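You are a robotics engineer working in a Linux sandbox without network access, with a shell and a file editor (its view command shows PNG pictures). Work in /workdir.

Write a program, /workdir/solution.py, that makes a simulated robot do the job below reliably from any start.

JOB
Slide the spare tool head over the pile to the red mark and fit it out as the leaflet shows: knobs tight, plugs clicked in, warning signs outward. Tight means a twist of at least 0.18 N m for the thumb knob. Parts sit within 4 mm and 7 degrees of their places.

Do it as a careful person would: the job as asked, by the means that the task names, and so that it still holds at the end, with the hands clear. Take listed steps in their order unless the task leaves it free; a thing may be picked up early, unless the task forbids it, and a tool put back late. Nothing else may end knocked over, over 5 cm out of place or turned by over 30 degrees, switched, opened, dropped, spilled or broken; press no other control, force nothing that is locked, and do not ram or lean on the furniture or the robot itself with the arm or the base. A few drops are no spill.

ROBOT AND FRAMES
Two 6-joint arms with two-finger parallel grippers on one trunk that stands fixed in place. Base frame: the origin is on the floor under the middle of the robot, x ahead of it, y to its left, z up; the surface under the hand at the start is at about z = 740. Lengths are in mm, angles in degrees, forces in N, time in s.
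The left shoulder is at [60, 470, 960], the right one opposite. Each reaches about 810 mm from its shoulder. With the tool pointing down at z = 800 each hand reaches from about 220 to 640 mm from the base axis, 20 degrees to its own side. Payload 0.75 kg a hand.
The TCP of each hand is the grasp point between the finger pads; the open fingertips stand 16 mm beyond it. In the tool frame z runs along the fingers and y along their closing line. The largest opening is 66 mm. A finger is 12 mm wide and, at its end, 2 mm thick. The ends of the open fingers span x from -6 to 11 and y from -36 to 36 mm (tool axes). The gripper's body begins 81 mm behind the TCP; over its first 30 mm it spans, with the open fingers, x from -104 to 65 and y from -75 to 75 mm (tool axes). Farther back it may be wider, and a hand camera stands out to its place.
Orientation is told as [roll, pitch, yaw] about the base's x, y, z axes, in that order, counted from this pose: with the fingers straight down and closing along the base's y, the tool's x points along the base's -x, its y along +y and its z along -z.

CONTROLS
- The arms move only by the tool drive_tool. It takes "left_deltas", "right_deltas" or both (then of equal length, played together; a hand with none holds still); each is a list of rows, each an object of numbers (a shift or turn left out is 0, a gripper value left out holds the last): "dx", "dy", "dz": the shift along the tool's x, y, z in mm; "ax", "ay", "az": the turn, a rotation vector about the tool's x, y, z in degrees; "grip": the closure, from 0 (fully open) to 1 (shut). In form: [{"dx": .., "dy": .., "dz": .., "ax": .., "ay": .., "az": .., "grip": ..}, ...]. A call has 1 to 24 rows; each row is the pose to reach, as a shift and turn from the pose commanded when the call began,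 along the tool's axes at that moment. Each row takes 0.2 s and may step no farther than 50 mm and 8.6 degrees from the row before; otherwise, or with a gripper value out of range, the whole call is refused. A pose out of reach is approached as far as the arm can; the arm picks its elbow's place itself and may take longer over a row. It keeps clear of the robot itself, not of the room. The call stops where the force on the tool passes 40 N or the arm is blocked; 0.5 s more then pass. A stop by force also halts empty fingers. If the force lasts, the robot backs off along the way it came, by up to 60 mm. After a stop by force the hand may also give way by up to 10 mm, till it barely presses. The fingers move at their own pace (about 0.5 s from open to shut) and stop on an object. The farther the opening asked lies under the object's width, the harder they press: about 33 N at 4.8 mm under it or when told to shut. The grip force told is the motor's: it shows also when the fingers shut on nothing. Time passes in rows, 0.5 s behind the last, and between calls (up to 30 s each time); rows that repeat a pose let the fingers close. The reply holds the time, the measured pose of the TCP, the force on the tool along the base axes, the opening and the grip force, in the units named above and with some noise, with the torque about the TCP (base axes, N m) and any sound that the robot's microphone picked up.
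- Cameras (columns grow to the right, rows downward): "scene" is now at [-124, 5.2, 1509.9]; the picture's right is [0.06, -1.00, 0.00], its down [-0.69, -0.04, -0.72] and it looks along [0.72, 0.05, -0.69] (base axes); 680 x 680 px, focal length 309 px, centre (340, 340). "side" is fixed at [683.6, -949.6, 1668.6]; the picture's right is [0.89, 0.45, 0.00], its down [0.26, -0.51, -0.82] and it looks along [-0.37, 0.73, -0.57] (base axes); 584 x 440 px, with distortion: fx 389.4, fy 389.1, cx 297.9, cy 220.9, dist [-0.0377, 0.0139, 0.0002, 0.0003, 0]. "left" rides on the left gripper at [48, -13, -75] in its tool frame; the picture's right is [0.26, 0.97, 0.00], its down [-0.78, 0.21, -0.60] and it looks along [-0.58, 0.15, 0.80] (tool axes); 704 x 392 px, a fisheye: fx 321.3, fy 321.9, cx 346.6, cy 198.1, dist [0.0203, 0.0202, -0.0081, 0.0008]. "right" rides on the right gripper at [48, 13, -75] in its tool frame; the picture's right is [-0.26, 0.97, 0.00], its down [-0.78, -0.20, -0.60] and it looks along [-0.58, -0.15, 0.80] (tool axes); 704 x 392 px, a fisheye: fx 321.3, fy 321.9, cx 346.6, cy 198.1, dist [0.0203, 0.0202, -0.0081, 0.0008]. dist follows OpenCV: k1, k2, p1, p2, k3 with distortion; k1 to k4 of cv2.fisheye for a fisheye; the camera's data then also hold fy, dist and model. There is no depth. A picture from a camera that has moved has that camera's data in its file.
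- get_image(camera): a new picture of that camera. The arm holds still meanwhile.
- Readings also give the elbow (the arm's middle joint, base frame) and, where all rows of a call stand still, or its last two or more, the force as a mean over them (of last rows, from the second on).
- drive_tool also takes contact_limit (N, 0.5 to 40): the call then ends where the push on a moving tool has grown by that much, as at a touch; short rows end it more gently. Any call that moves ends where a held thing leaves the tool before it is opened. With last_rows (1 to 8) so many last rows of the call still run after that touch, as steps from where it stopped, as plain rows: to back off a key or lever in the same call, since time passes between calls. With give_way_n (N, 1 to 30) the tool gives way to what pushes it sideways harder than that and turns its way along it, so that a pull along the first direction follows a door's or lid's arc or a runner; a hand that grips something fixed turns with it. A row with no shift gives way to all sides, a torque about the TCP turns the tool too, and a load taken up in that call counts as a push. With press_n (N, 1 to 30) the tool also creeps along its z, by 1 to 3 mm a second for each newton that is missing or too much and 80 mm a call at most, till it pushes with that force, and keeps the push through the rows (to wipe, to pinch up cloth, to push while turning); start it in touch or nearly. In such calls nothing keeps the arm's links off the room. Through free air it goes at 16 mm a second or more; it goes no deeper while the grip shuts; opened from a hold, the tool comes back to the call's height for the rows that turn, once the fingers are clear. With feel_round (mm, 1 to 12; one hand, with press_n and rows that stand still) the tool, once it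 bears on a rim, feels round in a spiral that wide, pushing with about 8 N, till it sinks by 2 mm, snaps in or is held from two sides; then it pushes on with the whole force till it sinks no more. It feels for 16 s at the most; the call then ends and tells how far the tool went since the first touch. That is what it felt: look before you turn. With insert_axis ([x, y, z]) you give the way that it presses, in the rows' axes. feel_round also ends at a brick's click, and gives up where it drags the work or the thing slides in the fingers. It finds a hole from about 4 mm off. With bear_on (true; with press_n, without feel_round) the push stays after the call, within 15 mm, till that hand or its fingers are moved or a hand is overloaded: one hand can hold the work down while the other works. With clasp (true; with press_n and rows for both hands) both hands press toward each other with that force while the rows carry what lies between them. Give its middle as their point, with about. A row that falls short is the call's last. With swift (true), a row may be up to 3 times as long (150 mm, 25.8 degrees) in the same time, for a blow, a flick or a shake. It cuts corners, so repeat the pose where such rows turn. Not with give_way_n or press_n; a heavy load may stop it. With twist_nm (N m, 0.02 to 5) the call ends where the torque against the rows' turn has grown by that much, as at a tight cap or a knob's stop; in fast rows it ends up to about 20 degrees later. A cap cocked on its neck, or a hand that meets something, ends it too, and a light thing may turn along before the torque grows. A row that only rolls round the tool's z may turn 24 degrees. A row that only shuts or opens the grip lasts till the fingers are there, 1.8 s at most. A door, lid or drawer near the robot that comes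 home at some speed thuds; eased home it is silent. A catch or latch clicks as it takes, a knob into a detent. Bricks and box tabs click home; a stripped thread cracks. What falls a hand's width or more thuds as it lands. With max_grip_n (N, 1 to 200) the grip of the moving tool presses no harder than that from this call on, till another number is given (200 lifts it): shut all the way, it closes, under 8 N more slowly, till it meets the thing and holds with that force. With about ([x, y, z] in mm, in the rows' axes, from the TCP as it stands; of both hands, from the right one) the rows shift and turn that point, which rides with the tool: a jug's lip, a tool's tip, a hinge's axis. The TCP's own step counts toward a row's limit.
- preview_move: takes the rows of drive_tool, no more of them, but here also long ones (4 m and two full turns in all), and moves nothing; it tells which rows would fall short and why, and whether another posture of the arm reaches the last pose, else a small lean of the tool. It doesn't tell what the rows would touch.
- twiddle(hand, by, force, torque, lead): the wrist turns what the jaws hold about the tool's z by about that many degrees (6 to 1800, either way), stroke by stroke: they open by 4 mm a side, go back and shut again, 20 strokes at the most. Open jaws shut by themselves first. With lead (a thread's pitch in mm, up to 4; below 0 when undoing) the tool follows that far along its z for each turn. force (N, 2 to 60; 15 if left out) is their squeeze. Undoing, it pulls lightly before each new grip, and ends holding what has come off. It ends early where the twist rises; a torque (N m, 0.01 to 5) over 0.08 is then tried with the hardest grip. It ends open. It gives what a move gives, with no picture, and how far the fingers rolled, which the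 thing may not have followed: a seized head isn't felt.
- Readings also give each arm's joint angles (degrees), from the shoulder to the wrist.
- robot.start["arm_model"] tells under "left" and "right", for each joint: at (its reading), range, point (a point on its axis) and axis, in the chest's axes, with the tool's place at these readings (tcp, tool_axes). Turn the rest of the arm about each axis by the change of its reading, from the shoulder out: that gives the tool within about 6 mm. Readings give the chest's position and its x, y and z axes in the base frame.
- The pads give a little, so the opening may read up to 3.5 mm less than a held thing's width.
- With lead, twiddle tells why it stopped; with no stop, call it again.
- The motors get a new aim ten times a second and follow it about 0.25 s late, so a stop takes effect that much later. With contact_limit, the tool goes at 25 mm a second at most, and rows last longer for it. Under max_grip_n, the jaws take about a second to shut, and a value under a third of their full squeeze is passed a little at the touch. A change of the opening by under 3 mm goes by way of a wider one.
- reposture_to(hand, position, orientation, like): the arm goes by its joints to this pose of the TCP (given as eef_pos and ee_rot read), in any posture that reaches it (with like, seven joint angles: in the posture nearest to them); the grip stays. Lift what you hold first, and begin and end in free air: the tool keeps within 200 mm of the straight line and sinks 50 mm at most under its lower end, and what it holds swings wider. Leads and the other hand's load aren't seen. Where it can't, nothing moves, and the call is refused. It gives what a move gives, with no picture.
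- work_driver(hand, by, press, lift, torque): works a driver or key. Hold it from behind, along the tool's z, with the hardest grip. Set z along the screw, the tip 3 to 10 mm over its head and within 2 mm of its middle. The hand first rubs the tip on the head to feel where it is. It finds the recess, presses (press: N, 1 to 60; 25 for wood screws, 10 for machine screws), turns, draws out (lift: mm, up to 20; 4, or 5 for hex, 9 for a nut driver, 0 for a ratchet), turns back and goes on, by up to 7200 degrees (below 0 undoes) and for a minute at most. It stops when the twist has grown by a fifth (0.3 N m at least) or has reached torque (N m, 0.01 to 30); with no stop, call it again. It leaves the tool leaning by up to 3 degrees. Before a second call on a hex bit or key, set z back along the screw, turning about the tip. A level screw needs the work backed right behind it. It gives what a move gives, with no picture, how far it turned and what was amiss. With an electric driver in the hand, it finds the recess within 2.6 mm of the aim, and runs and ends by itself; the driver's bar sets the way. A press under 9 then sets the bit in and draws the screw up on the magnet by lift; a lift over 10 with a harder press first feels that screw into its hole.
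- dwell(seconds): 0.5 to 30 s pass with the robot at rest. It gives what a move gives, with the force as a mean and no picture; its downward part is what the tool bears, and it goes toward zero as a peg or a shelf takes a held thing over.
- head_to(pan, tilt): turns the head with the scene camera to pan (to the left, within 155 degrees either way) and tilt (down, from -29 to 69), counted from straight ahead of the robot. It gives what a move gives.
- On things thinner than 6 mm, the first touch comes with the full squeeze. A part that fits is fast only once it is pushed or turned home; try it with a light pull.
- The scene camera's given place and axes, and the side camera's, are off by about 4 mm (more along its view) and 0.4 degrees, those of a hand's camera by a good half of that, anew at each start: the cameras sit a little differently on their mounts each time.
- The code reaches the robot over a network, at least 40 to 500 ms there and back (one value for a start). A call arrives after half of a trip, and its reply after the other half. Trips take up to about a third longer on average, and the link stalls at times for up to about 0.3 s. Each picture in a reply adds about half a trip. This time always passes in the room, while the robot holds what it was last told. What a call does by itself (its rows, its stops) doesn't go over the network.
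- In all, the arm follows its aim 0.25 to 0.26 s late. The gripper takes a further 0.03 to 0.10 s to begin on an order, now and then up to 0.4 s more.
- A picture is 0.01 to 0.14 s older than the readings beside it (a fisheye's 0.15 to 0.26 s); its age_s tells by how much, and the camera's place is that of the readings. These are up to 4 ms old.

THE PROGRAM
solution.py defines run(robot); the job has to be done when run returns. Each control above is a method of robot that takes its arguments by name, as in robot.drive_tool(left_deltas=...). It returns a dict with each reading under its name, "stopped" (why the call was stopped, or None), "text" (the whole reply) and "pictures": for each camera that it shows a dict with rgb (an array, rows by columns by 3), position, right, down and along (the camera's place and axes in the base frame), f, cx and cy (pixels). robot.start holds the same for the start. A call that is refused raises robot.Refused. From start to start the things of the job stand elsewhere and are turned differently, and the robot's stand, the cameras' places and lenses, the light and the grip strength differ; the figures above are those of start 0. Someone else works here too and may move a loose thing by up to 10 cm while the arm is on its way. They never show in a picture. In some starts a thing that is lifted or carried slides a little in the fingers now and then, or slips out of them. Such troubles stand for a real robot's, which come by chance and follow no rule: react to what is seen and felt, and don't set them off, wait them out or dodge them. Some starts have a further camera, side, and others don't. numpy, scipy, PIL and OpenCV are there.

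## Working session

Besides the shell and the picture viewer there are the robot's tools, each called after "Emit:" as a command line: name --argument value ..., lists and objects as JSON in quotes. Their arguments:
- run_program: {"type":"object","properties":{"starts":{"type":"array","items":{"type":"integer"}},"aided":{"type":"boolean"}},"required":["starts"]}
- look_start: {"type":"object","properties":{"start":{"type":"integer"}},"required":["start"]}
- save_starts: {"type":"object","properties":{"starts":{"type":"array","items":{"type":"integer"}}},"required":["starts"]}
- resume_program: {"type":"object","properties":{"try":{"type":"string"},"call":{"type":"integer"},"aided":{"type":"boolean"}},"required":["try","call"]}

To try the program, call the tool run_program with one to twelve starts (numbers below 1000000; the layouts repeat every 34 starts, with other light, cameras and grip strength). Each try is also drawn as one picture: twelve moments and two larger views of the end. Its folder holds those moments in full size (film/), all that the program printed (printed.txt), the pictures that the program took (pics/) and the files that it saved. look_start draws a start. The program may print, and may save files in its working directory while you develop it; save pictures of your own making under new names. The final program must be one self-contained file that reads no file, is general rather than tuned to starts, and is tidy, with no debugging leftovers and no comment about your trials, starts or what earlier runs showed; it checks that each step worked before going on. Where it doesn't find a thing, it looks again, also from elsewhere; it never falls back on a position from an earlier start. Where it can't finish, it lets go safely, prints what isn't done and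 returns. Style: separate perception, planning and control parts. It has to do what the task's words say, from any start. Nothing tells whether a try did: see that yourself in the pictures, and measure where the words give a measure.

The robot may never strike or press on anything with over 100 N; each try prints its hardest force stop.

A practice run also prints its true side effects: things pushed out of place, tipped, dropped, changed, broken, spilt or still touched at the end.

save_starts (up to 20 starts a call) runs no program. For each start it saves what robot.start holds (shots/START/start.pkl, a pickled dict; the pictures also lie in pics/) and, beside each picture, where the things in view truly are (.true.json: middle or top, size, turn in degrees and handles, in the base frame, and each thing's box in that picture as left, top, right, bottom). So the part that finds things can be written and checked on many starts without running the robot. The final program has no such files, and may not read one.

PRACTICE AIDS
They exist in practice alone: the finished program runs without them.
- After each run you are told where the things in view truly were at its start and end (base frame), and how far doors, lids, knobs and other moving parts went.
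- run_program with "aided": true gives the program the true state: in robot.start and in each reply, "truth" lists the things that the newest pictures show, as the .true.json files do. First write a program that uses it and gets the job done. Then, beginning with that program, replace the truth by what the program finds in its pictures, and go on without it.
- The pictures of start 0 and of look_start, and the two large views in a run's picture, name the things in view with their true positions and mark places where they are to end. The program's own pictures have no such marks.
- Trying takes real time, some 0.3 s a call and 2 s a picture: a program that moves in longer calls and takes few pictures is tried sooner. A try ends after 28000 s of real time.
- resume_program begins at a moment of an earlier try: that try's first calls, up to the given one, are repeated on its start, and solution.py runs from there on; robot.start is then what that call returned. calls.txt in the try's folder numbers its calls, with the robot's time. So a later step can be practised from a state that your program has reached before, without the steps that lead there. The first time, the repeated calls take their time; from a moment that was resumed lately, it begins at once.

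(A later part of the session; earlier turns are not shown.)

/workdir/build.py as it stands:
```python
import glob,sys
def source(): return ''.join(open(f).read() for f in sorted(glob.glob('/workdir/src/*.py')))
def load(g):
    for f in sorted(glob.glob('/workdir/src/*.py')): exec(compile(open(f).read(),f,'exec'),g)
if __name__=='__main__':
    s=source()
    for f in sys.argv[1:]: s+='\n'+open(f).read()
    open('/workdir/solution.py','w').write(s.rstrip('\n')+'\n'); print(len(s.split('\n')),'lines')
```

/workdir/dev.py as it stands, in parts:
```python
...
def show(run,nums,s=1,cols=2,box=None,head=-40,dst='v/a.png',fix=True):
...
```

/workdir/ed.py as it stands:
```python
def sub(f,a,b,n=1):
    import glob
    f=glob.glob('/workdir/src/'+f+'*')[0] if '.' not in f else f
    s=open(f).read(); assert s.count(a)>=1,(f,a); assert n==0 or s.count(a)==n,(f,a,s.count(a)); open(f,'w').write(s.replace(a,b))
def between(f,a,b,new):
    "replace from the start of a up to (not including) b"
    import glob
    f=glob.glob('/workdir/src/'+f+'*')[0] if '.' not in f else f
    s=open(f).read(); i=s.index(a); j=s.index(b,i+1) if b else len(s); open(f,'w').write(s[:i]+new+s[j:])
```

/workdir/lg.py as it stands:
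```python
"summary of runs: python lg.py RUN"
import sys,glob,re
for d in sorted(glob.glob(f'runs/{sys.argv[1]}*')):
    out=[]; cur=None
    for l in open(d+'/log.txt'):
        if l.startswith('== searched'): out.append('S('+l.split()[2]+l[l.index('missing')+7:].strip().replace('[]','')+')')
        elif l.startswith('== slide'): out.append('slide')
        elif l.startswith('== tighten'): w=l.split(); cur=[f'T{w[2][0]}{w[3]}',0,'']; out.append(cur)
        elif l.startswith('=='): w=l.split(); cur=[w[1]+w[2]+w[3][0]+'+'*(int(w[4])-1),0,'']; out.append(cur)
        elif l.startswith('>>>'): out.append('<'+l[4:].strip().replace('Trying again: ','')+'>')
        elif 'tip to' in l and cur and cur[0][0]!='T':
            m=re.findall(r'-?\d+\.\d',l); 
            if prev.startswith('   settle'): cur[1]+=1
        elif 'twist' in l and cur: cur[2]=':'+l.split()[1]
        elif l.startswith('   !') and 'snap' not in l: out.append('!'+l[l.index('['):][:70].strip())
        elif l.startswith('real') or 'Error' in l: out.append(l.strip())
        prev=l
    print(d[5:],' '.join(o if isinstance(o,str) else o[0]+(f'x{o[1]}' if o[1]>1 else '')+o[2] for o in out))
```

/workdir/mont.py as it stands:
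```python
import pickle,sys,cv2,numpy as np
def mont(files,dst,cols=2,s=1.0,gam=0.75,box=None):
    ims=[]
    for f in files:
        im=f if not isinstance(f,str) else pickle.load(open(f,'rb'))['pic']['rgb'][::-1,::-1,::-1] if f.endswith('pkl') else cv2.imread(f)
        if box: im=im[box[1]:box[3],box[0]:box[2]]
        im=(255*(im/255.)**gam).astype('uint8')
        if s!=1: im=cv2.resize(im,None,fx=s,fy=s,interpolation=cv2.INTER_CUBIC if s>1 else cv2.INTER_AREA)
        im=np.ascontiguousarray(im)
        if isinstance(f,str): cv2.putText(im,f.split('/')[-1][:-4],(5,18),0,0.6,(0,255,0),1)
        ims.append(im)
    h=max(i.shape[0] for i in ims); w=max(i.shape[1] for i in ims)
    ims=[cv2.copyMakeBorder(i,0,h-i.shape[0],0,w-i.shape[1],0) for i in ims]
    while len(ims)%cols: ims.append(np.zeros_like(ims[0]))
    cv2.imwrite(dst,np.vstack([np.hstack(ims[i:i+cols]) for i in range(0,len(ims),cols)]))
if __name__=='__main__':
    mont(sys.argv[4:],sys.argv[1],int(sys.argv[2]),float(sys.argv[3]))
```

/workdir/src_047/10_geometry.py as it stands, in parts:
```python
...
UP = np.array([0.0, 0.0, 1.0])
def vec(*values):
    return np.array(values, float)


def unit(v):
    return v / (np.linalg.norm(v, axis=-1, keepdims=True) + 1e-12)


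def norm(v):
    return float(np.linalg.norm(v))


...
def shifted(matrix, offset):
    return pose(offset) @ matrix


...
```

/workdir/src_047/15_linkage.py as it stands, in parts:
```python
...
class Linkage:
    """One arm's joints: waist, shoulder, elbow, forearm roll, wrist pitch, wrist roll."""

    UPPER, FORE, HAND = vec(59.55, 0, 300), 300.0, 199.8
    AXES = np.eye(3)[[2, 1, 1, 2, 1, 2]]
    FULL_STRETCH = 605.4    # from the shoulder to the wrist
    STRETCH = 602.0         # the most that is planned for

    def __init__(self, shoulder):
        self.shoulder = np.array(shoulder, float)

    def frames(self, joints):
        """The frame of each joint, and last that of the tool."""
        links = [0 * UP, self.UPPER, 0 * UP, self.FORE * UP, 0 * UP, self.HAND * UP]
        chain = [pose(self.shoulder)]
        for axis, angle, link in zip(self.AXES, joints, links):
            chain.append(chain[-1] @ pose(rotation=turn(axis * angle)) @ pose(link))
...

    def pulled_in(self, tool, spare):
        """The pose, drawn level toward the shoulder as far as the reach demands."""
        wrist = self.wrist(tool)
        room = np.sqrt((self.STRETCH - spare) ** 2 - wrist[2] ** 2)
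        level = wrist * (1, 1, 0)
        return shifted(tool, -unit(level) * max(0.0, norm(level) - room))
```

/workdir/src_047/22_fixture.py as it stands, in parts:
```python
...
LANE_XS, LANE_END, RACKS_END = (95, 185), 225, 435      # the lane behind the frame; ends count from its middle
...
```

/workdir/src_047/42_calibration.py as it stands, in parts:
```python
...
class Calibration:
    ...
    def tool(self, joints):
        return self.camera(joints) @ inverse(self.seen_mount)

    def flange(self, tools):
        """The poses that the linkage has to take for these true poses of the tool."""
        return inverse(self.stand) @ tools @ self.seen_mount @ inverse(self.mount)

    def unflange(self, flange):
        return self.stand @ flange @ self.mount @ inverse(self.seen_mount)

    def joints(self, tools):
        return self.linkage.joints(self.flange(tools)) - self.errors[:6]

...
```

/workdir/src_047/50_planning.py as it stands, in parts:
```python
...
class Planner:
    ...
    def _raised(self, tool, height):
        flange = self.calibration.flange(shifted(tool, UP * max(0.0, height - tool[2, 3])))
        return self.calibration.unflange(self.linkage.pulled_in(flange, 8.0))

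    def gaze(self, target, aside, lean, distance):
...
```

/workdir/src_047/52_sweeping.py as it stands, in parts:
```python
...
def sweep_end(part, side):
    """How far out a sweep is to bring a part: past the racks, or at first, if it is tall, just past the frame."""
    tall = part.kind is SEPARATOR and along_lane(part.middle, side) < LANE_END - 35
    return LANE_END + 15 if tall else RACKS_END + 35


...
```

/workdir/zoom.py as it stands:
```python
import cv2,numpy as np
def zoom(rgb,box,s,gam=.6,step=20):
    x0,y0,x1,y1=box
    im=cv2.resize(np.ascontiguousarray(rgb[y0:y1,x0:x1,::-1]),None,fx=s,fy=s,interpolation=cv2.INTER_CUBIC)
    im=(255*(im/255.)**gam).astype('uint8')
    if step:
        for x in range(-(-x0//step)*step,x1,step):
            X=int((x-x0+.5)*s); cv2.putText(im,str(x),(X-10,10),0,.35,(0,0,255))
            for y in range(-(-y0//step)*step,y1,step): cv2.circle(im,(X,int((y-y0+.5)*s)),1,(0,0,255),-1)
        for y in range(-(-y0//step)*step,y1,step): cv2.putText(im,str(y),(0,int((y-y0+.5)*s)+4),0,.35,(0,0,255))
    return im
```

```bash
cd /workdir && grep -n '^==\|^>>>\|TRUTH\|  !' runs/047_start11/log.txt | grep -v heard | cut -c1-260 | tail -42
```

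```text
152:   TRUTH thumb knob [-70.  46. 117.] 0
175:   TRUTH thumb knob [-70.  48. 113.] 0
186:== ls 1 left 1 g 10 40/-110 40/-40 cost 1.9 t 930.3
208:   TRUTH lifting sucker [-23. -13.  85.] 0
210:== ls 0 left 1 g 53 50/-40 50/-20 cost 5.6 t 978.3
246:   TRUTH lifting sucker [-23. -61.  85.] 0
248:== fs 1 left 1 g 9 30/-0 30/-40 cost 1.0 t 1043.0
262:   TRUTH forwarding sucker [-19.  35.  84.] 0
264:== fs 0 left 2 g 7 10/-30 10/-50 cost 0.3 t 1083.9
272:== fs 0 right 1 g 10 40/50 40/30 cost 2.3 t 1110.7
273:   TRUTH forwarding sucker [-163.    7.   32.] 0
288:   TRUTH forwarding sucker [ -19. -111.   85.] 0
290:== vv 0 left 1 g 32 50/-90 50/-30 cost 7.4 t 1152.1
321:   TRUTH vacuum valve [ 34. -68. 110.] 1
323:== bn 0 left 1 g 31 40/-0 40/-40 cost 2.5 t 1217.2
341:   TRUTH blower nozzle [-70. -61.  96.] 0
343:== sg F left 1 g 140 47/43 45/-8 cost 34.6 t 1263.0
344:== sg F right 1 g 10 42/86 33/67 cost 34.6 t 1263.0
362:== sweep 0 left 1 t 1337.7
365:   TRUTH blower nozzle [123. 127.   4.] 91
368:   TRUTH blower nozzle [119. 127.   3.] 90
381:== sg F right 1 g 193 59/8 0/45 cost 12.0 t 1416.3
382:== sg F left 1 g 140 held 40/-153 cost 12.0 t 1416.3
391:   TRUTH sucker guard [-185. -156.   -1.] 90
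392:== searched 3 192 1502.8 rg[5 -310 0] rg[5 -400 0] sg[-157 -172 2]L bn[133 105 7]L missing []
393:== sg F left 1 g 144 44/-12 45/-6 cost 31.0 t 1502.8
394:== sg F right 1 g 193 0/45 46/14 cost 31.0 t 1502.8
409:== sweep 0 left 1 t 1581.8
413:   TRUTH blower nozzle [118. 142.   3.] 90
415:   TRUTH blower nozzle [115. 173.   2.] 90
417:   TRUTH blower nozzle [116. 204.   2.] 90
419:   TRUTH blower nozzle [115. 229.   2.] 86
421:   TRUTH blower nozzle [115. 264.   2.] 90
423:   TRUTH blower nozzle [113. 297.   1.] 90
425:   TRUTH blower nozzle [113. 329.   1.] 90
427:   TRUTH blower nozzle [112. 360.   1.] 88
429:   TRUTH blower nozzle [116. 391.   1.] 90
431:   TRUTH blower nozzle [107. 428.   0.] 90
435:== sg F right 1 g 193 46/14 0/45 cost 11.6 t 1659.1
436:== sg F left 1 g 144 held 44/-12 cost 11.6 t 1659.1
445:== searched 3 224 1738.3 rg[5 -310 0] rg[5 -400 0] sg[-158 -173 2]L bn[120 407 6]L missing []
446:>>> Not done: 1 x blower nozzle not fitted; 1 x sucker guard not fitted; 2 x rear guide not fitted.
```

```bash
cd /workdir && python lg.py 047 2>&1 | cut -c1-220 | head -120
```

```text
047_start0 S(26) slide ss0r sgFr sweep0r sgFl sgFr S(3) ss1r+ ss1l square0l tk1l Tl0:0.45 tk0r Tr12:0.49 ls1l ls0l fs1l fs0l vv0l bn1l bn0l sg0r sg0l rg0r rg1r+ rg1l <The head stands at the mark and is fitted out.> real 
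047_start11 S(26) slide ss0r square0r ss1l square0l tk0r Tr24:0.3 tk1r+ tk1l <the thumb knob is not where it was.> S(3) tk1l Tl12:0.41 ls1lx2 ls0lx4 fs1l fs0l+ fs0r vv0lx3 bn0l sgFl sgFr sweep0l sgFr sgFl S(3) sgFl sgFr 
047_start12 !['right hand out of reach, approached as far as the arm can: row 3 (ro <Stopped: the right hand was stopped on its way.> <Not done: the head is not at the mark; 2 x sheet separator not fitted; 2 x thumb knob
047_start19 S(32) slide ss0r ss1r tk0r Tr0:0.66 tk1r Tr0:0.51 ls1r ls0r fs1l <the forwarding sucker was missed by the fingers.> S(3) fs1l fs0l+ fs0r vv0rx2 bn1l slide bn0l !["left hand out of reach, approached as far as 
047_start4 S(26) slide ss0r ss1r tk0r Tr0:0.49 tk1r Tl24:0.37 ls0r ls1l fs1l sgFl sgFr sweep0l sgFr sgFl S(3) fs0l+ fs0r vv0l+ vv0r bn0r bn1l sg0l sg0rx10 rg0r rg1r+ rg1l <The head stands at the mark and is fitted out.> 
047_start7 S(26) slide ss0r tkFr !['right hand out of reach, approached as far as the arm can: row 8 (ro <the right hand was stopped on its way.> !['right hand out of reach, approached as far as the arm can: row 1 (ro tk
```

```bash
cd /workdir && cat src/22_fixture.py src/24_parts.py; sed -n 409,434p runs/047_start11/log.txt | cut -c1-150
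```

```text
# The fixture, about the table point under the head. The frame and the racks are
# given about the head's first place, with x ahead and y to the left.
TRAVEL = 40.0                   # of the head, toward -y, from its first place to the mark
PLATE_TOP, CARRIAGE_TOP, STUD_TOP = 100.0, 111.9, 115.0
HANDLE = vec(46, 30, 138)


def make_head():
    head = Body(4.0)
    head.box((-70, 15.9), (-140, 140), (86, PLATE_TOP))
    head.box((16, 78.8), (-54.9, 54.9), (86, CARRIAGE_TOP), edges=False)
    head.rectangle((16, 78.8), (-54.9, 54.9), CARRIAGE_TOP).circle(46, -30, CARRIAGE_TOP, 4.3)
    head.lines([(70.3, 4, 114.6), (84.8, 0, 114.6), (70.3, -4, 114.6)], True)
    head.lathe([(7, CARRIAGE_TOP, "steel"), (7, 122.2, "steel"), (10.1, 122.2, "red"), (11.9, 126.3, "red"),
                (11.9, 147.6, "red"), (8.9, 152.2, "red")], *HANDLE[:2])
    for side in (1, -1):
        for x, y, radius in ((-8, 74, 13.4), (-10, 24, 10.4), (-58, 22, 4.3)):
            head.circle(x, side * y, PLATE_TOP, radius)
        head.rectangle((-20.9, -11.1), (side * 112.1, side * 133.9), PLATE_TOP)
        head.lathe([(2.4, PLATE_TOP, "steel"), (2.4, STUD_TOP, "steel")], -58.1, side * 86)
        clip = [(-36 + x, side * y) for x, y in ((-7.4, 38.2), (-2.8, 38.2), (-2.8, 46.3), (2.8, 46.3),
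                                                 (2.8, 38.2), (7.4, 38.2), (7.4, 50.9), (-7.4, 50.9))]
        for a, b in ((0, 2), (3, 5), (7, 3), (2, 6)):
            head.box(*zip(clip[a], clip[b]), (PLATE_TOP, 113.9), edges=False)
        for z in (PLATE_TOP, 113.9):
            head.lines([(*corner, z) for corner in clip], True)
        for corner in clip:
            head.lines([(*corner, PLATE_TOP), (*corner, 113.9)])
    return head


def make_frame():
    frame, middle = Body(9.0), -TRAVEL / 2

    def across(half):
        return middle - half, middle + half

    frame.box((-89.5, 95.5), across(204), (0, 9.8))
    frame.box((-64.9, 50.6), across(170), (9.8, 45.6))
    frame.box((78.3, 100.3), across(198.1), (108, 112.6))
    for side in (1, -1):
        frame.box((18.8, 99.3), (middle + side * 182.7, middle + side * 197.3), (9.8, 107.2))
    for x in (31, 62):
        frame.box((x - 5, x + 5), across(182), (91, 101), edges=False)
    frame.step = 4.0
    return frame.lines([(99.5, 9 - TRAVEL, 112.8), (83.3, -TRAVEL, 112.8), (99.5, -9 - TRAVEL, 112.8)])


def make_racks():
    racks = Body(9.0)
    racks.box((-20, 100), (-440.2, -270.2), (0, 15.5))
    racks.box((-130.2, 89.4), (230.2, 400.4), (0, 27.7))
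    return racks


HEAD, FRAME, RACKS = make_head(), make_frame(), make_racks()

# The leaflet leans back on a prop. Till it has been seen, the hands keep out of all its room.
LEAFLET = Body(9.0).hull(vec(*[(x, y, z) for y in (-210, 210) for x, z in ((0, 0), (132, 265), (136, 0))]))
LEAFLET.lines([(0, -210, 0), (0, 210, 0), (132, 210, 265), (132, -210, 265)], True)
LEAFLET_ROOM = Body(10.0).hull(vec(*[(x, y, z) for y in (-370, 190)
                                     for x, z in ((110, 0), (240, 270), (430, 270), (430, 0))]))

LANE_XS, LANE_END, RACKS_END = (95, 185), 225, 435      # the lane behind the frame; ends count from its middle
TABLE_XS, TABLE_YS = (-240, 300), (-570, 555)       # the part of the table that is searched

# In the base frame: the robot's trunk, and the table's height.
TRUNK = Body(10.0).box((-200, 125), (-650, 650), (840, 925), edges=False)
TRUNK.box((-200, 200), (-160, 160), (0, 880), edges=False)
TABLE_TOP = 740.0


class Kind:
    """A sort of part. Its frame has the origin at its foot and z along its upright axis."""

    def __init__(self, name, body, seats, entry, grasps, folds, tint=None, bulk=(0, 0, 0), sides=((1, 0, 0),),
                 short=0.0, relay=3.0, tip=0.0, over=11.0, lead_in=0.0, slant=0.0, clicks=False, slots=(), frail=(),
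                 held_body=None, span=0.0):
        self.name, self.body, self.skin = name, body, body.skin(5.0)
        self.held_body = held_body or body      # with the edges that tell most as it is seen between the fingers
        self.tint, self.bulk = tint, vec(*bulk)         # its colour, and the point where most of that is
        self.rests = [np.eye(4)] + [self._lying(vec(*side)) for side in sides]
        self.seats = [pose(seat) for seat in seats]     # its places on the head
        self.entry = entry          # height over its place at which it is just clear
        self.high = entry + over    # the height at which it is brought
        self.tip = tip * UP         # the point that meets the hole or the stud
        self.toes = self.tip + vec((0, -span, 0), (0, span, 0))     # the ends of the edge that has to go in
        self.lead_in = vec(-lead_in, 0, 0)      # where it comes down before its place, and is looked at
        self.slant = nudged(np.eye(4), vec(0, 0, 0, 0, slant, 0), self.tip)     # as it is held on its way in
        self.short = short          # height over its place at which it may be let go
        self.clicks = clicks
        self.slots = [pose(slot) for slot in slots]     # where the rack holds it
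        self.relay = relay          # the cost of standing it on the table on its way
        self.topples = relay == np.inf      # it is passed from hand to hand instead, or laid flat
        self.grasps, self.sites, self.widths, self.costs = map(np.array, zip(*grasps, *frail))
        self.frail = np.arange(len(self.grasps)) >= len(grasps)     # grasps that seldom hold a part that lies
        self.symmetries = np.array([pose(rotation=rot_z(360 * i / folds)) for i in range(folds)])
        self.round = folds > 2
        self.height = body.corners[:, 2].max()
        self.middle = body.middle

    def _lying(self, side):
        """Its pose on a table when it has fallen toward one side."""
        planes = ConvexHull(self.body.skin(2.0)).equations
        facing = planes[planes[:, :3] @ side > 0.1]
        reach = -(facing[:, :3] @ self.skin.mean(0) + facing[:, 3]) / (facing[:, :3] @ side)
        *normal, offset = facing[reach.argmin()]
        return pose(-offset * UP, aligning(vec(*normal), -UP))


def pinches(site, width, azimuth=0, leans=range(-60, 141, 10), best=20, back=0.0, cost=0.0):
    """Grasps of a site on a part, as (tool pose, site, width, cost). back draws the hand back along its fingers."""
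    grasps = []
    for lean in leans:
        axes = leaning(azimuth, lean)
        price = cost + back / 4 + abs(lean - best) / 40 + (abs(best) < 45) * (max(0, lean - 45) / 15 + (lean < 0))
        grasps.append((pose(site - axes @ (PINCH + back * UP), axes), site, width, price))
    return grasps


def top_pinches(height, top, width, cost=0.0, **options):
    """Grasps of a part's top end: a deep one, and for want of room some with the fingertips alone."""
    return [grasp for z, back, more in ((height, 0, 0), (height, 5, 0), (top - 4, 3.5, 1), (top - 3, 5.5, 2))
            for grasp in pinches(z * UP, width, back=back, cost=cost + more, **options)]


def end_pinches(length):
    """Grasps from end to end of a part that lies, good only for laying it down elsewhere."""
    site = length / 2 * UP
    return [(pose(site - axes @ (PINCH + back * UP), axes), site, length, 8 + back / 4)
            for axes in (turn((90, 0, 0)), turn((-90, 0, 0))) for back in (0, 4)]


# Colours against the table's, as log ratios (lightness, red, yellow): the mean and the spread.
BLACK, DARK = vec((-1.1, 0, -0.13), (0.3, 0.12, 0.2)), vec((-0.7, -0.07, -0.27), (0.3, 0.12, 0.15))
BRASS, YELLOW = vec((-0.55, 0.17, 0.52), (0.25, 0.09, 0.2)), vec((-0.1, 0.04, 0.9), (0.3, 0.1, 0.35))
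BLUE, PALE = vec((-0.45, -0.32, -0.72), (0.35, 0.17, 0.27)), vec((-0.2, -0.05, -0.22), (0.3, 0.08, 0.1))


def pair(x, y, z):
    return [(x, -y, z), (x, y, z)]


def make_sucker(name, cup, shank, flange, grip, colours, tint, place):
    shell, band, rubber = colours
    body = Body(2.0).lathe([
        (cup, 0, rubber), (cup, 0.9, rubber), (4, 5.7, "brass"), (4, 12.5, shell),
        (shank - 4.25, 12.5, shell), (shank, 17.6, shell), (shank, 46.8, shell), (flange, 46.8, shell),
        (flange, 49.9, shell), (flange - 0.75, 50.6, shell), (grip, 50.6, shell), (grip, 63.9, band),
        (grip, 69, shell), (grip, 71.6, shell), (grip - 1, 72.9, shell), (4.1, 73.4, "brass")])
    return Kind(name, body, pair(*place, PLATE_TOP - 46.8), 46.8, top_pinches(63, 72.5, 2 * grip), 36,
                tint, (0, 0, 44))


def make_plug(name, stem, radius, spot, colour, tint, places):
    top = stem + 22.4
    body = Body(1.5).lathe([
        (2.6, 0, "bronze"), (3.9, 2.3, "bronze"), (3.9, stem, colour), (radius, stem, colour),
        (radius, top - 1.75, colour), (radius - 1.1, top, colour), (spot, top + 0.35, "dark")])
    grasps = top_pinches(stem + 14, top - 1, 2 * radius) + end_pinches(top)
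    return Kind(name, body, [vec(*place) - stem * UP for place in places], stem, grasps, 36,
                tint, (0, 0, stem + 10), relay=8, clicks=True)


KNOB_GRIP, KNOB_PITCH, THREAD = vec(0, 0, 22), 1.0, 6.4     # THREAD: its way from first bite to seat


def make_knob():
    body = Body(1.5).lathe([(10, 0, "dark"), (10, 4.2, "dark"), (7.5, 4.2, "dark"), (7.5, 15.2, "dark"),
                            (15, 15.2, "dark"), (15, 25.7, "dark"), (13, 28.3, "lid")])
    grasps = top_pinches(KNOB_GRIP[2], 26.5, 30, best=10) + end_pinches(28.3)
    grasps += pinches(18 * UP, 30, leans=range(120, 181, 10), back=4)
    return Kind("thumb knob", body, pair(-58.1, 86, PLATE_TOP + 3.2), STUD_TOP - PLATE_TOP - 3.2, grasps, 36,
                DARK, (0, 0, 19), [(1, 0, 0), (0, 0, 1)], short=THREAD)


def make_separator():
    body = Body(2.5)
    for xs, zs in (((-16.2, 10.9), (65.1, 68.6)), ((-16.2, -13.1), (7.1, 65.1)), ((-44.7, -13.1), (5, 7.1))):
        body.box(xs, (-11.85, 11.85), zs, edges=False)
    body.strip([(10.9, 65.1), (10.9, 68.6), (-16.2, 68.6), (-16.2, 7.1), (-44.7, 7.1), (-44.7, 5),
                (-13.1, 5), (-13.1, 65.1)], 11.85).circle(0, 0, 68.6, 3.9)
    body.box((-44.3, -9.6), (-13, 13), (0, 5)).lathe([(9.4, 8.6, "dark"), (9.4, 15.8, "dark")], -34, 0)
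    body.lines([(-16.3, y, z) for y, z in ((3.1, 22.2), (3.1, 54.8), (-3.1, 54.8), (-3.1, 22.2))], True)
    grasps = pinches(vec(-15, 0, 68), 24, best=25) + pinches(vec(-12, 0, 70), 24, 180, best=0, cost=1)
    for x, azimuth in itertools.product((-14, -4, 5), (0, 180)):
        grasps += pinches(vec(x, 0, 66.5), 24, azimuth, back=4.5, cost=1.5 + (x + 14) / 20)
    for z, azimuth, sense in itertools.product((28, 38), (90, -90), (1, -1)):       # by its web, from the side
        grasps += pinches(vec(-14.65, 0, z), 3.1, azimuth, sense * np.arange(50, 101, 10), 90 * sense, 3)
    by_ends = [grasp for (y, back), azimuth in itertools.product(((0, 0), (0, 4.5), (-7, 4.5), (7, 4.5)), (90, -90))
               for grasp in pinches(vec(-2.6, y, 67), 27, azimuth, range(-60, 71, 10), 20, back, 1.5 + abs(y) / 7)]
    return Kind("sheet separator", body, pair(-58.1, 86, PLATE_TOP - 65.3), STUD_TOP - PLATE_TOP,
                grasps, 1, YELLOW, (-10, 0, 60), [(1, 0, 0), (-1, 0, 0), (0, 1, 0), (0, -1, 0)],
                short=9.5, tip=65.3, over=19, lead_in=14, slant=2.5, frail=by_ends)


def make_guide():
    body = Body(2.5).box((-8.6, 8.6), (-12.6, 12.6), (52.1, 73.1))
    body.box((-3.75, 3.75), (-9.6, 9.6), (0, 52.1))
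    grasps = top_pinches(66, 72, 25.5, cost=3.5) + top_pinches(66, 72, 17.5, azimuth=90)
    return Kind("rear guide", body, pair(-16, 123, PLATE_TOP - 52.1), 52.1, grasps, 2,
                DARK, (0, 0, 61), [(1, 0, 0), (0, 1, 0)], short=4, relay=8, lead_in=24,
                slots=[(5, -310, 0), (5, -400, 0)])


# Points on the guard's front: on its two warning signs, and on the bare plate about them.
SIGNS = vec(*[(-2.1, side * y, z) for side in (1, -1) for y in range(9, 30, 5) for z in (18, 23, 29, 35, 40)])
MARGIN = vec(*[(-2.1, y, z) for y in (-38.5, 0, 38.5) for z in (18, 23, 29, 35, 40)],
             *[(-2.1, y, z) for y in range(-30, 31, 10) for z in (5, 11)])


def make_guard():
    body = Body(3.0).box((-2, 2), (-44.8, 44.8), (0, 47.7))
    for side in (1, -1):
        body.lines([(-2.1, side * y, z) for y, z in ((6, 15.8), (32, 15.8), (32, 43.7), (6, 43.7))], True)
    held_body = copy.deepcopy(body)
    held_body.step = 0.14
    for y, z in itertools.product((-44.8, 44.8), (0, 47.7)):
        held_body.lines([(-1.4, y, z), (1.4, y, z)])
    grasps = [grasp for azimuth in (90, -90) for y in (0, -20, 20, -35, 35) for grasp in
              pinches(vec(0, y, 43), 4, azimuth, range(-60, 71, 10), cost=abs(y) / 8)]
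    for end, z in itertools.product((1, -1), (25, 38)):     # by its ends, for sweeping
        grasps += pinches(vec(0, 42 * end, z), 4, 90 * end, leans=(-35, -45), cost=4)
    for face, azimuth, y, lean in itertools.product((90, -90), (90, -90), (0, -15, 15, -28, 28), (0, 12, 24)):
        site, axes = vec(0, y, 23.85), rot_y(face) @ leaning(azimuth, lean)      # by its edges, when it lies flat
        grasps.append((pose(site - axes @ (PINCH[0], 0, FINGERTIP - 1.2 + lean / 11), axes), site, 47.7,
                       1 + abs(y) / 20 + lean / 8))
    return Kind("sucker guard", body, [(-36, 0, PLATE_TOP)], 13.9, grasps, 1, DARK, (0, 0, 30),
                relay=np.inf, slots=[(75, -355, 0)], held_body=held_body, span=44.8)


SEPARATOR, KNOB, GUIDE, GUARD = make_separator(), make_knob(), make_guide(), make_guard()
GUARD_FLIPS = np.array([nudged(np.eye(4), 180 * twist, GUARD.middle) for twist in np.eye(7, 6, -1)[[0, 6, 4, 5]]])
FORWARDER = make_sucker("forwarding sucker", 12, 12.5, 17, 11.7, ("pale", "green", "green"), PALE, (-8, 74))
LIFTER = make_sucker("lifting sucker", 9, 9.45, 14, 8.65, ("dark", "dark", "dark"), BLACK, (-10, 24))
VALVE = make_plug("vacuum valve", 19.4, 12.1, 7.4, "blue", BLUE, [(46, -30, CARRIAGE_TOP)])
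NOZZLE = make_plug("blower nozzle", 23.7, 8.05, 4.9, "brass", BRASS, pair(-58, 22, PLATE_TOP))

# Things that the hand works on and does not carry: the head's handle, and the front of a fitted separator.
GRIP = Kind("red handle", Body(3).lathe([(12, -15, "red"), (12, 12, "red")]), [], 0,
            pinches(0 * UP, 24, leans=range(-20, 71, 10)), 36)
WEB = Kind("web", SEPARATOR.body, [], 0, pinches(vec(-32, 0, 63), 0, leans=range(20, 61, 10), best=30), 1)
WEB_FLUSH = -15.0           # the x of a separator's front when its web lies against the head's plate

# The leaflet's steps after the slide, in its order.
STEPS = [[SEPARATOR], [KNOB], [LIFTER, FORWARDER], [VALVE, NOZZLE], [GUARD, GUIDE]]
KINDS = sum(STEPS, [])
== sweep 0 left 1 t 1581.8
   [201] held [-0.4 0.0 0.5 -0.0 1.1 -0.0] 0.83 101 cam None w 2.8
   [202] held [0.0 0.0 0.2 0.0 0.3 -0.0] 0.83 101 cam None w 2.8
   [203] sweep [-0.7 1.2 -2.7 -0.2 0.3 0.1] [135.5 110.8 59.2] low 11.7 [-23.8, 15.4, 2.2]
   TRUTH blower nozzle [118. 142.   3.] 90
   [204] sweep [-0.9 0.3 -2.3 -0.2 -0.1 -0.2] [142.7 141.9 56.1] low 8.8 [26.5, -15.3, -6.5]
   TRUTH blower nozzle [115. 173.   2.] 90
   [205] sweep [-0.7 -1.3 -0.2 -0.3 0.1 0.1] [142.3 172.7 54.1] low 5.3 [28.3, -14.0, -4.7]
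   TRUTH blower nozzle [116. 204.   2.] 90
   [206] sweep [0.2 -1.6 3.4 -0.6 -0.4 0.0] [141.3 215.5 53.3] low 6.8 [21.4, -8.2, -5.7]
   TRUTH blower nozzle [115. 229.   2.] 86
   [207] sweep [0.6 -5.9 7.6 -0.7 -0.7 -0.3] [135.7 225.3 56.1] low 10.8 [4.1, -2.9, 6.4]
   TRUTH blower nozzle [115. 264.   2.] 90
   [208] sweep [1.0 -3.4 7.8 -0.7 -0.8 -0.2] [135.5 259.2 55.9] low 10.6 [15.7, -8.2, -5.4]
   TRUTH blower nozzle [113. 297.   1.] 90
   [209] sweep [0.9 -3.0 7.4 -0.5 -0.5 -0.1] [134.5 291.7 56.0] low 10.6 [16.1, -6.6, -5.3]
   TRUTH blower nozzle [113. 329.   1.] 90
   [210] sweep [1.3 -2.7 7.5 -0.6 -0.7 -0.2] [133.8 323.9 56.0] low 10.7 [10.1, -4.8, -5.3]
   TRUTH blower nozzle [112. 360.   1.] 88
   [211] sweep [2.3 -3.4 5.0 -0.5 -0.6 -0.3] [137.0 355.9 55.0] low 7.9 [-14.9, 2.5, 7.4]
   TRUTH blower nozzle [116. 391.   1.] 90
   [212] sweep [2.9 -4.0 4.7 -0.6 -0.8 -0.3] [143.3 387.2 54.8] low 7.8 [-10.7, -0.7, 6.9]
   TRUTH blower nozzle [107. 428.   0.] 90
   [213] sweep [0.2 0.4 1.9 -0.3 -0.2 0.1] [137.5 424.4 53.2] low 4.6 [18.9, -1.8, -4.5]
   [214] sweep [-0.0 2.5 -0.9 -0.0 -0.3 0.2] [137.5 410.6 132.3] low 83.6 [-2.0, 0.7, -8.1]
   [215] held [-0.1 -0.0 -0.0 0.0 0.0 0.1] 0.81 101 cam None w 2.8
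```

```bash
cd /workdir && cat > ed12.py <<'E'
from ed import *
sub('15','''    STRETCH = 602.0         # the most that is planned for
''','''    STRETCH = 602.0         # the most that is planned for
    LOWEST, HIGHEST = vec(-170, -100, 5, -168, 10, -168), vec(170, 68, 170, 168, 121, 168)     # with some to spare
''')
between('15','    def pulled_in(self, tool, spare):',None,'''    def raised(self, tool, rise, spare):
        """The joints for a pose higher up, drawn toward the shoulder and turned as far as the arm's limits demand."""
        wrist, before = self.wrist(tool) + rise, self.joints(tool)
        room = np.sqrt((self.STRETCH - spare) ** 2 - wrist[2] ** 2)
        level = wrist * (1, 1, 0)
        change = self.joints(shifted(tool, rise - unit(level) * max(0.0, norm(level) - room))) - before
        return (before + (change + 180) % 360 - 180).clip(self.LOWEST, self.HIGHEST)
''')
sub('50','''        flange = self.calibration.flange(shifted(tool, UP * max(0.0, height - tool[2, 3])))
        return self.calibration.unflange(self.linkage.pulled_in(flange, 8.0))
''','''        joints = self.linkage.raised(self.calibration.flange(tool), UP * max(0.0, height - tool[2, 3]), 8.0)
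        return self.calibration.unflange(self.linkage.tool(joints))
''')
sub('22','LANE_XS, LANE_END, RACKS_END = (95, 185), 225, 435 ','LANE_XS, LANE_END, RACKS_END = (95, 185), 225, 462 ')
sub('52','RACKS_END + 35','RACKS_END + 30')
E
grep -n "pulled_in\|RACKS_END\|def flange\|def unflange\|def joints\|def tool" -A0 src/*; sed -n 1,75p src/42_calibration.py
```

```text
src/15_linkage.py:30:    def tool(self, joints):
--
src/15_linkage.py:47:    def joints(self, tools):
--
src/15_linkage.py:71:    def pulled_in(self, tool, spare):
--
src/22_fixture.py:66:LANE_XS, LANE_END, RACKS_END = (95, 185), 225, 435      # the lane behind the frame; ends count from its middle
--
src/40_camera.py:38:    def tool(self):
--
src/42_calibration.py:41:    def tool(self, joints):
--
src/42_calibration.py:44:    def flange(self, tools):
--
src/42_calibration.py:48:    def unflange(self, flange):
--
src/42_calibration.py:51:    def joints(self, tools):
--
src/50_planning.py:95:        return self.calibration.unflange(self.linkage.pulled_in(flange, 8.0))
--
src/50_planning.py:430:        def tool(azimuth):
--
src/52_sweeping.py:15:    return LANE_XS[0] < part.middle[0] < LANE_XS[1] + 10 and abs(along_lane(part.middle, "left")) < RACKS_END
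--
src/52_sweeping.py:21:    return LANE_END + 15 if tall else RACKS_END + 35
--
src/60_arm.py:50:    def tool(self):


# =============================================================================
# Perception: where the hands truly are
# =============================================================================

class Calibration:
    """Turns an arm's readings into true poses in the fixture's frame.

    It learns six joint offsets, the pose of the arm's stand and that of the camera's
    mount from every picture in which the fixture is seen.
    """

    DOUBT = np.r_[1, 0.6, 0.6, 3, 1.5, 2.5, 40, 40, 4, 0.5, 0.5, 4, 3, 3, 4, 0.3, 0.3, 0.3]
    SCATTER = vec(0.35, 0.35, 0.35, 0.07, 0.07, 0.07)       # what the model leaves over

    def __init__(self, linkage, mount):
        self.linkage = linkage
        self.read_mount = mount             # the camera in the tool's frame, as read
        self.seen_mount = mount             # the same, as the fingers show it
        self.start_from(np.eye(4))

    def start_from(self, base):
        """Begin anew, with a guess at the robot's base in the fixture's frame."""
        self.base, self.sightings = base, []
        self.covariance = np.diag(self.DOUBT ** 2)
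        self._adopt(np.zeros(18))

    def _adopt(self, errors):
        self.errors = errors
        self.stand = nudged(self.base, errors[6:12], apply(self.base, self.linkage.shoulder))
        self.mount = nudged(self.read_mount, errors[12:], self.read_mount[:3, 3])

    @property
    def shoulder(self):
        return apply(self.stand, self.linkage.shoulder)

    def camera(self, joints):
        return self.stand @ self.linkage.tool(joints + self.errors[:6]) @ self.mount

    def tool(self, joints):
        return self.camera(joints) @ inverse(self.seen_mount)

    def flange(self, tools):
        """The poses that the linkage has to take for these true poses of the tool."""
        return inverse(self.stand) @ tools @ self.seen_mount @ inverse(self.mount)

    def unflange(self, flange):
        return self.stand @ flange @ self.mount @ inverse(self.seen_mount)

    def joints(self, tools):
        return self.linkage.joints(self.flange(tools)) - self.errors[:6]

    def jacobian(self, joints, point):
        """Twist about a point that rides with the tool, per degree of each joint."""
        true = joints + self.errors[:6]
        lever = point - apply(self.stand, self.linkage.tool(true)[:3, 3])
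        shift, spin = (self.stand[:3, :3] @ half for half in np.split(self.linkage.jacobian(true), 2))
        return np.r_[shift + np.radians(np.cross(spin.T, lever)).T, spin]

    def _slope(self, joints):
        camera = self.camera(joints)
        by_stand = np.eye(6)
        by_stand[:3, 3:] = np.radians(np.cross(np.eye(3), camera[:3, 3] - self.shoulder)).T
        by_mount = np.kron(np.eye(2), (camera @ inverse(self.mount))[:3, :3])
        return np.c_[self.jacobian(joints, camera[:3, 3]), by_stand, by_mount]

    def doubt(self, joints):
        """Covariance of the camera's pose at these readings."""
        slope = self._slope(joints)
        return slope @ self.covariance @ slope.T + np.diag(self.SCATTER ** 2)

    def learn(self, joints, camera, covariance):
        """Take in one sighting, and fit all of them anew; those that misfit count less."""
        weight = np.linalg.inv(covariance + np.diag(self.SCATTER ** 2))
```

```bash
cd /workdir && awk '/^== sg 0 right/,/^== rg 0/' runs/047_start4/log.txt | cut -c1-130 | head -90
```

```text
== sg 0 right 1 g 193 1/45 40/-51 cost 20.9 t 1227.9
   [164] pre [-0.6 -0.0 -0.2 -0.1 0.0 -0.2] 0.97 165 cam (0.75, 118)
   [165] pre [-0.4 0.1 -0.3 0.7 0.3 0.0] 0.95 168 cam (0.78, 79)
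   press -9.0 [5.6, 5.2, 15.0] [-176.0 -132.0 14.7]
   squeeze 5 52.1
   grip right 46.8 33.0 [7.9, 1.8, 14.8]
   [166] held [0.1 0.2 -0.8 -1.1 -0.2 0.2] 0.86 185 cam 0.8 w 46.9
   [167] held [-0.0 0.0 -0.2 0.2 0.3 0.0] 0.87 184 cam 0.73 w 46.9
   [168] offered [0.3 -2.2 -1.2 -0.7 -0.1 0.2] 0.59 153
   [169] offered [0.0 0.8 0.6 0.1 0.1 0.0] 0.73 142
   [170] offered [0.4 -0.5 -0.3 -0.1 -0.8 0.6] 0.72 127
   squeeze 5 3.8
   grip left 3.8 6.5 [-8.8, 6.1, 0.7]
   [171] held [-0.0 -0.2 -0.2 -0.9 2.3 -0.1] 0.72 116 cam 0.58 w 3.8
   [172] held [-0.0 -0.1 0.6 0.0 0.7 0.1] 0.73 116 cam 0.72 w 3.6
   [173] held [-0.5 0.1 0.4 0.3 -1.3 0.3] 0.77 117 cam 0.72 w 3.6
   settle [0.0 0.0 16.9] [0.1 -0.3 0.4]
   settle [0.0 0.0 16.9] [-1.0 0.9 -2.0]
   tip to [0.0 0.0 8.9] [0.6 -2.1 14.1] [19.1, -14.6, 1.0]
   [174] held [-0.3 -0.1 0.0 0.3 5.5 -0.8] 0.78 112 cam 0.72 w 3.7
   tip to [0.0 0.0 17.9] [-0.0 1.2 16.2] [-8.4, 6.2, -5.2]
   tip to [0.0 0.0 24.9] [0.6 0.2 25.8] [-7.2, 5.4, -6.2]
   [175] held [-0.5 0.2 -0.2 0.2 -1.6 0.5] 0.73 119 cam 0.72 w 3.6
   [176] held [-0.4 0.0 0.9 -0.1 0.5 -0.0] 0.75 120 cam 0.73 w 3.6
   settle [0.0 0.0 16.9] [-0.4 0.4 -2.4]
   settle [0.0 0.0 16.9] [0.2 -0.2 0.4]
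   tip to [0.0 0.0 8.9] [0.7 -1.5 14.0] [15.1, -10.6, 1.6]
   [177] held [0.6 -0.2 -1.8 -0.1 0.7 -0.1] 0.75 117 cam 0.65 w 3.7
   tip to [0.0 0.0 17.9] [-0.2 0.2 18.1] [-9.7, 6.6, -3.5]
   tip to [0.6 0.0 24.9] [0.3 1.1 23.1] [-8.8, 5.0, -4.9]
   [178] held [-0.3 -0.1 0.4 -0.2 0.8 0.4] 0.76 120 cam 0.71 w 3.6
   [179] held [0.1 0.2 -0.2 0.2 -0.1 -0.3] 0.78 120 cam 0.71 w 3.6
   settle [0.6 0.0 16.9] [-0.1 0.1 -0.2]
   settle [0.6 0.0 16.9] [-0.1 0.1 0.3]
   tip to [0.6 0.0 8.9] [0.6 -0.3 12.8] [3.3, -1.7, 6.5]
   [180] held [0.0 -0.3 0.1 -0.3 2.3 -0.1] 0.72 120 cam 0.7 w 3.7
   tip to [0.6 0.0 17.9] [1.0 0.8 16.2] [-15.7, 10.9, -1.4]
   tip to [0.3 2.0 24.9] [-1.9 1.9 21.7] [-5.1, 3.5, -5.8]
   [181] held [0.0 -0.1 -0.3 0.1 -0.3 0.1] 0.73 118 cam 0.69 w 3.6
   [182] held [-0.1 0.2 -0.0 0.3 -0.8 0.1] 0.77 118 cam 0.69 w 3.6
   settle [0.3 2.0 16.9] [-0.4 -0.4 0.4]
   settle [0.3 2.0 16.9] [0.0 -0.2 0.8]
   tip to [0.3 2.0 8.9] [0.6 -1.0 14.1] [10.7, -8.6, 3.7]
   [183] held [-0.7 0.1 -1.0 0.0 2.9 -0.8] 0.74 109 cam 0.66 w 3.8
   tip to [0.3 2.0 17.9] [0.3 3.7 14.9] [-8.7, 6.1, -3.6]
   tip to [-0.3 2.0 24.9] [-1.5 1.7 22.9] [-1.9, 1.3, -8.0]
   [184] held [-0.9 -0.0 -0.4 -0.0 0.8 0.6] 0.73 104 cam 0.69 w 3.6
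   [185] held [-0.2 0.1 0.4 0.0 0.3 0.0] 0.69 106 cam 0.65 w 3.6
   settle [-0.3 2.0 16.9] [0.0 -0.5 1.1]
   settle [-0.3 2.0 16.9] [-0.3 0.6 -1.3]
   tip to [-0.3 2.0 8.9] [0.6 1.0 14.5] [-16.9, 11.2, 4.1]
   [186] held [-0.3 0.1 -0.0 0.2 0.7 -0.2] 0.69 100 cam 0.67 w 3.7
   tip to [-0.3 2.0 17.9] [-2.3 3.3 13.1] [-4.9, 1.3, -5.5]
   tip to [-0.6 0.0 24.9] [-2.1 -0.4 23.6] [-2.4, 3.2, -7.0]
   [187] held [0.2 -0.1 -0.1 -0.5 0.4 0.3] 0.7 100 cam 0.73 w 3.6
   [188] held [-0.2 0.1 0.1 0.2 -0.6 -0.2] 0.66 100 cam 0.65 w 3.6
   settle [-0.6 0.0 16.9] [-0.7 1.1 -1.6]
   settle [-0.6 0.0 16.9] [0.5 -0.3 1.3]
   tip to [-0.6 0.0 8.9] [-0.1 -2.3 13.9] [3.5, -2.4, 8.2]
   [189] held [-0.5 0.0 -0.2 0.3 1.5 -0.3] 0.71 97 cam 0.64 w 3.7
   tip to [-0.6 0.0 17.9] [-1.8 2.3 11.6] [-4.4, 1.9, -5.8]
   tip to [-0.3 -2.0 24.9] [-1.6 -2.6 24.8] [-4.7, 3.3, -6.5]
   [190] held [-1.1 -0.1 0.2 -0.8 4.7 0.2] 0.69 93 cam 0.7 w 3.6
   [191] held [0.1 0.0 -0.1 0.2 0.1 0.1] 0.62 92 cam 0.65 w 3.6
   settle [-0.3 -2.0 16.9] [-0.5 -0.3 -0.2]
   settle [-0.3 -2.0 16.9] [-0.1 0.2 0.3]
   tip to [-0.3 -2.0 8.9] [-0.6 -2.3 8.9] [-15.9, 11.7, 3.2]
   [192] held [-0.0 0.1 -0.3 0.1 -1.6 -0.1] 0.73 59 cam 0.69 w 3.6
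   tip to [-0.3 -2.0 17.9] [-0.8 -0.6 15.0] [13.6, -9.6, -7.4]
   tip to [0.3 -2.0 24.9] [-0.2 -1.2 26.0] [-2.1, 0.7, -7.5]
   [193] held [0.2 -0.0 0.5 0.3 -0.9 0.4] 0.66 95 cam 0.73 w 3.6
   [194] held [0.1 -0.0 -0.3 -0.0 -0.4 -0.1] 0.66 96 cam 0.68 w 3.6
   settle [0.3 -2.0 16.9] [-0.2 -0.7 0.2]
   settle [0.3 -2.0 16.9] [1.3 0.3 0.9]
   tip to [0.3 -2.0 8.9] [0.7 -2.4 8.5] [4.5, -2.1, 3.4]
   [195] held [-0.2 0.1 0.2 0.2 -0.1 -0.3] 0.71 59 cam 0.64 w 3.6
   tip to [0.5 -3.0 0.0] [0.9 -3.3 1.7] [-16.9, 12.7, 3.3]
   tip to [0.5 -3.0 0.0] [1.0 -4.1 2.0] [6.6, -4.1, 4.4]
   [196] held [-0.3 0.1 -0.0 0.3 -0.9 -0.4] 0.81 34 cam None w 3.7
   tip to [0.5 -3.0 24.9] [-0.3 -1.4 19.7] [18.5, -13.6, -7.1]
   [197] held [1.0 -0.3 -2.4 -0.3 -0.0 0.9] 0.64 105 cam 0.63 w 3.6
   settle [0.0 0.0 16.9] [0.6 0.4 0.6]
   settle [0.0 0.0 16.9] [0.5 0.1 0.7]
   tip to [0.0 0.0 8.9] [-0.3 0.0 9.6] [3.6, -1.5, 3.4]
   [198] held [-0.5 0.1 0.8 0.2 0.2 -0.5] 0.79 61 cam 0.58 w 3.6
   tip to [0.0 0.0 17.9] [-0.4 -1.4 17.4] [-1.6, 1.1, -7.1]
   tip to [0.0 0.0 24.9] [0.8 1.8 23.4] [18.3, -14.4, -5.7]
   [199] held [0.4 -0.1 -0.5 -0.1 -0.4 0.7] 0.67 93 cam 0.68 w 3.6
   [200] held [0.1 0.0 -0.2 0.0 -0.2 -0.1] 0.63 93 cam 0.68 w 3.6
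   settle [0.0 0.0 16.9] [0.2 0.0 0.3]
```

```bash
cd /workdir && python ed12.py && cat t1.py && awk '/^== sg 0 right/,/^== rg 0/' runs/047_start4/log.txt | cut -c1-130 | tail -n +91 && python - <<'E'
from dev import *
show('047_start4',[173,174,180,192,195,196])
E
```

```text
from dev import *
run=sys.argv[1]; nums=list(map(int,sys.argv[2:]))
ims=[]
for f in sorted(glob.glob(f'runs/{run}*/cap/*.pkl')):
    if int(os.path.basename(f)[:3]) not in nums: continue
    v=load(f); k=BYNAME[v.d['kind']]; w=v.d['where']; H=pose((0,v.d.get('head',-40),0))
    tip=apply(w,k.tip); box=around(v,tip+np.array([[0,0,0.]]),55)
    th=[(k.body,w)]
    sets=[visible_edges(v,[(HEAD,H)],v.fingers()+th)[0],visible_edges(v,th,v.fingers())[0]]
    im=overlay(v,[],box,s=4); ims.append(im); im=overlay(v,sets,box,s=4); cv2.putText(im,v.name,(5,18),0,.6,(0,255,255),2); ims.append(im)
    print(v.name,tip,H[1,3])
sheet(ims,cols=4)
   settle [0.0 0.0 16.9] [0.1 0.1 -0.1]
   tip to [0.0 0.0 8.9] [-1.3 0.4 6.6] [-2.3, 2.0, 3.0]
   [201] held [-0.9 0.4 2.7 0.3 3.6 -1.0] 0.71 52 cam None w 3.6
   tip to [-1.0 0.0 0.0] [-0.7 -0.2 0.1] [3.3, -1.2, 3.4]
   [202] held [-0.3 0.0 0.2 0.0 -0.9 -0.1] 0.71 42 cam 0.57 w 3.6
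   [203] seated sg [0.1 0.5 0.1 0.2 -3.3 0.3] z 100.1 0.79 156 cam 0.67
== rg 0 right 1 g 92 20/90 20/90 cost 1.4 t 1387.6
```

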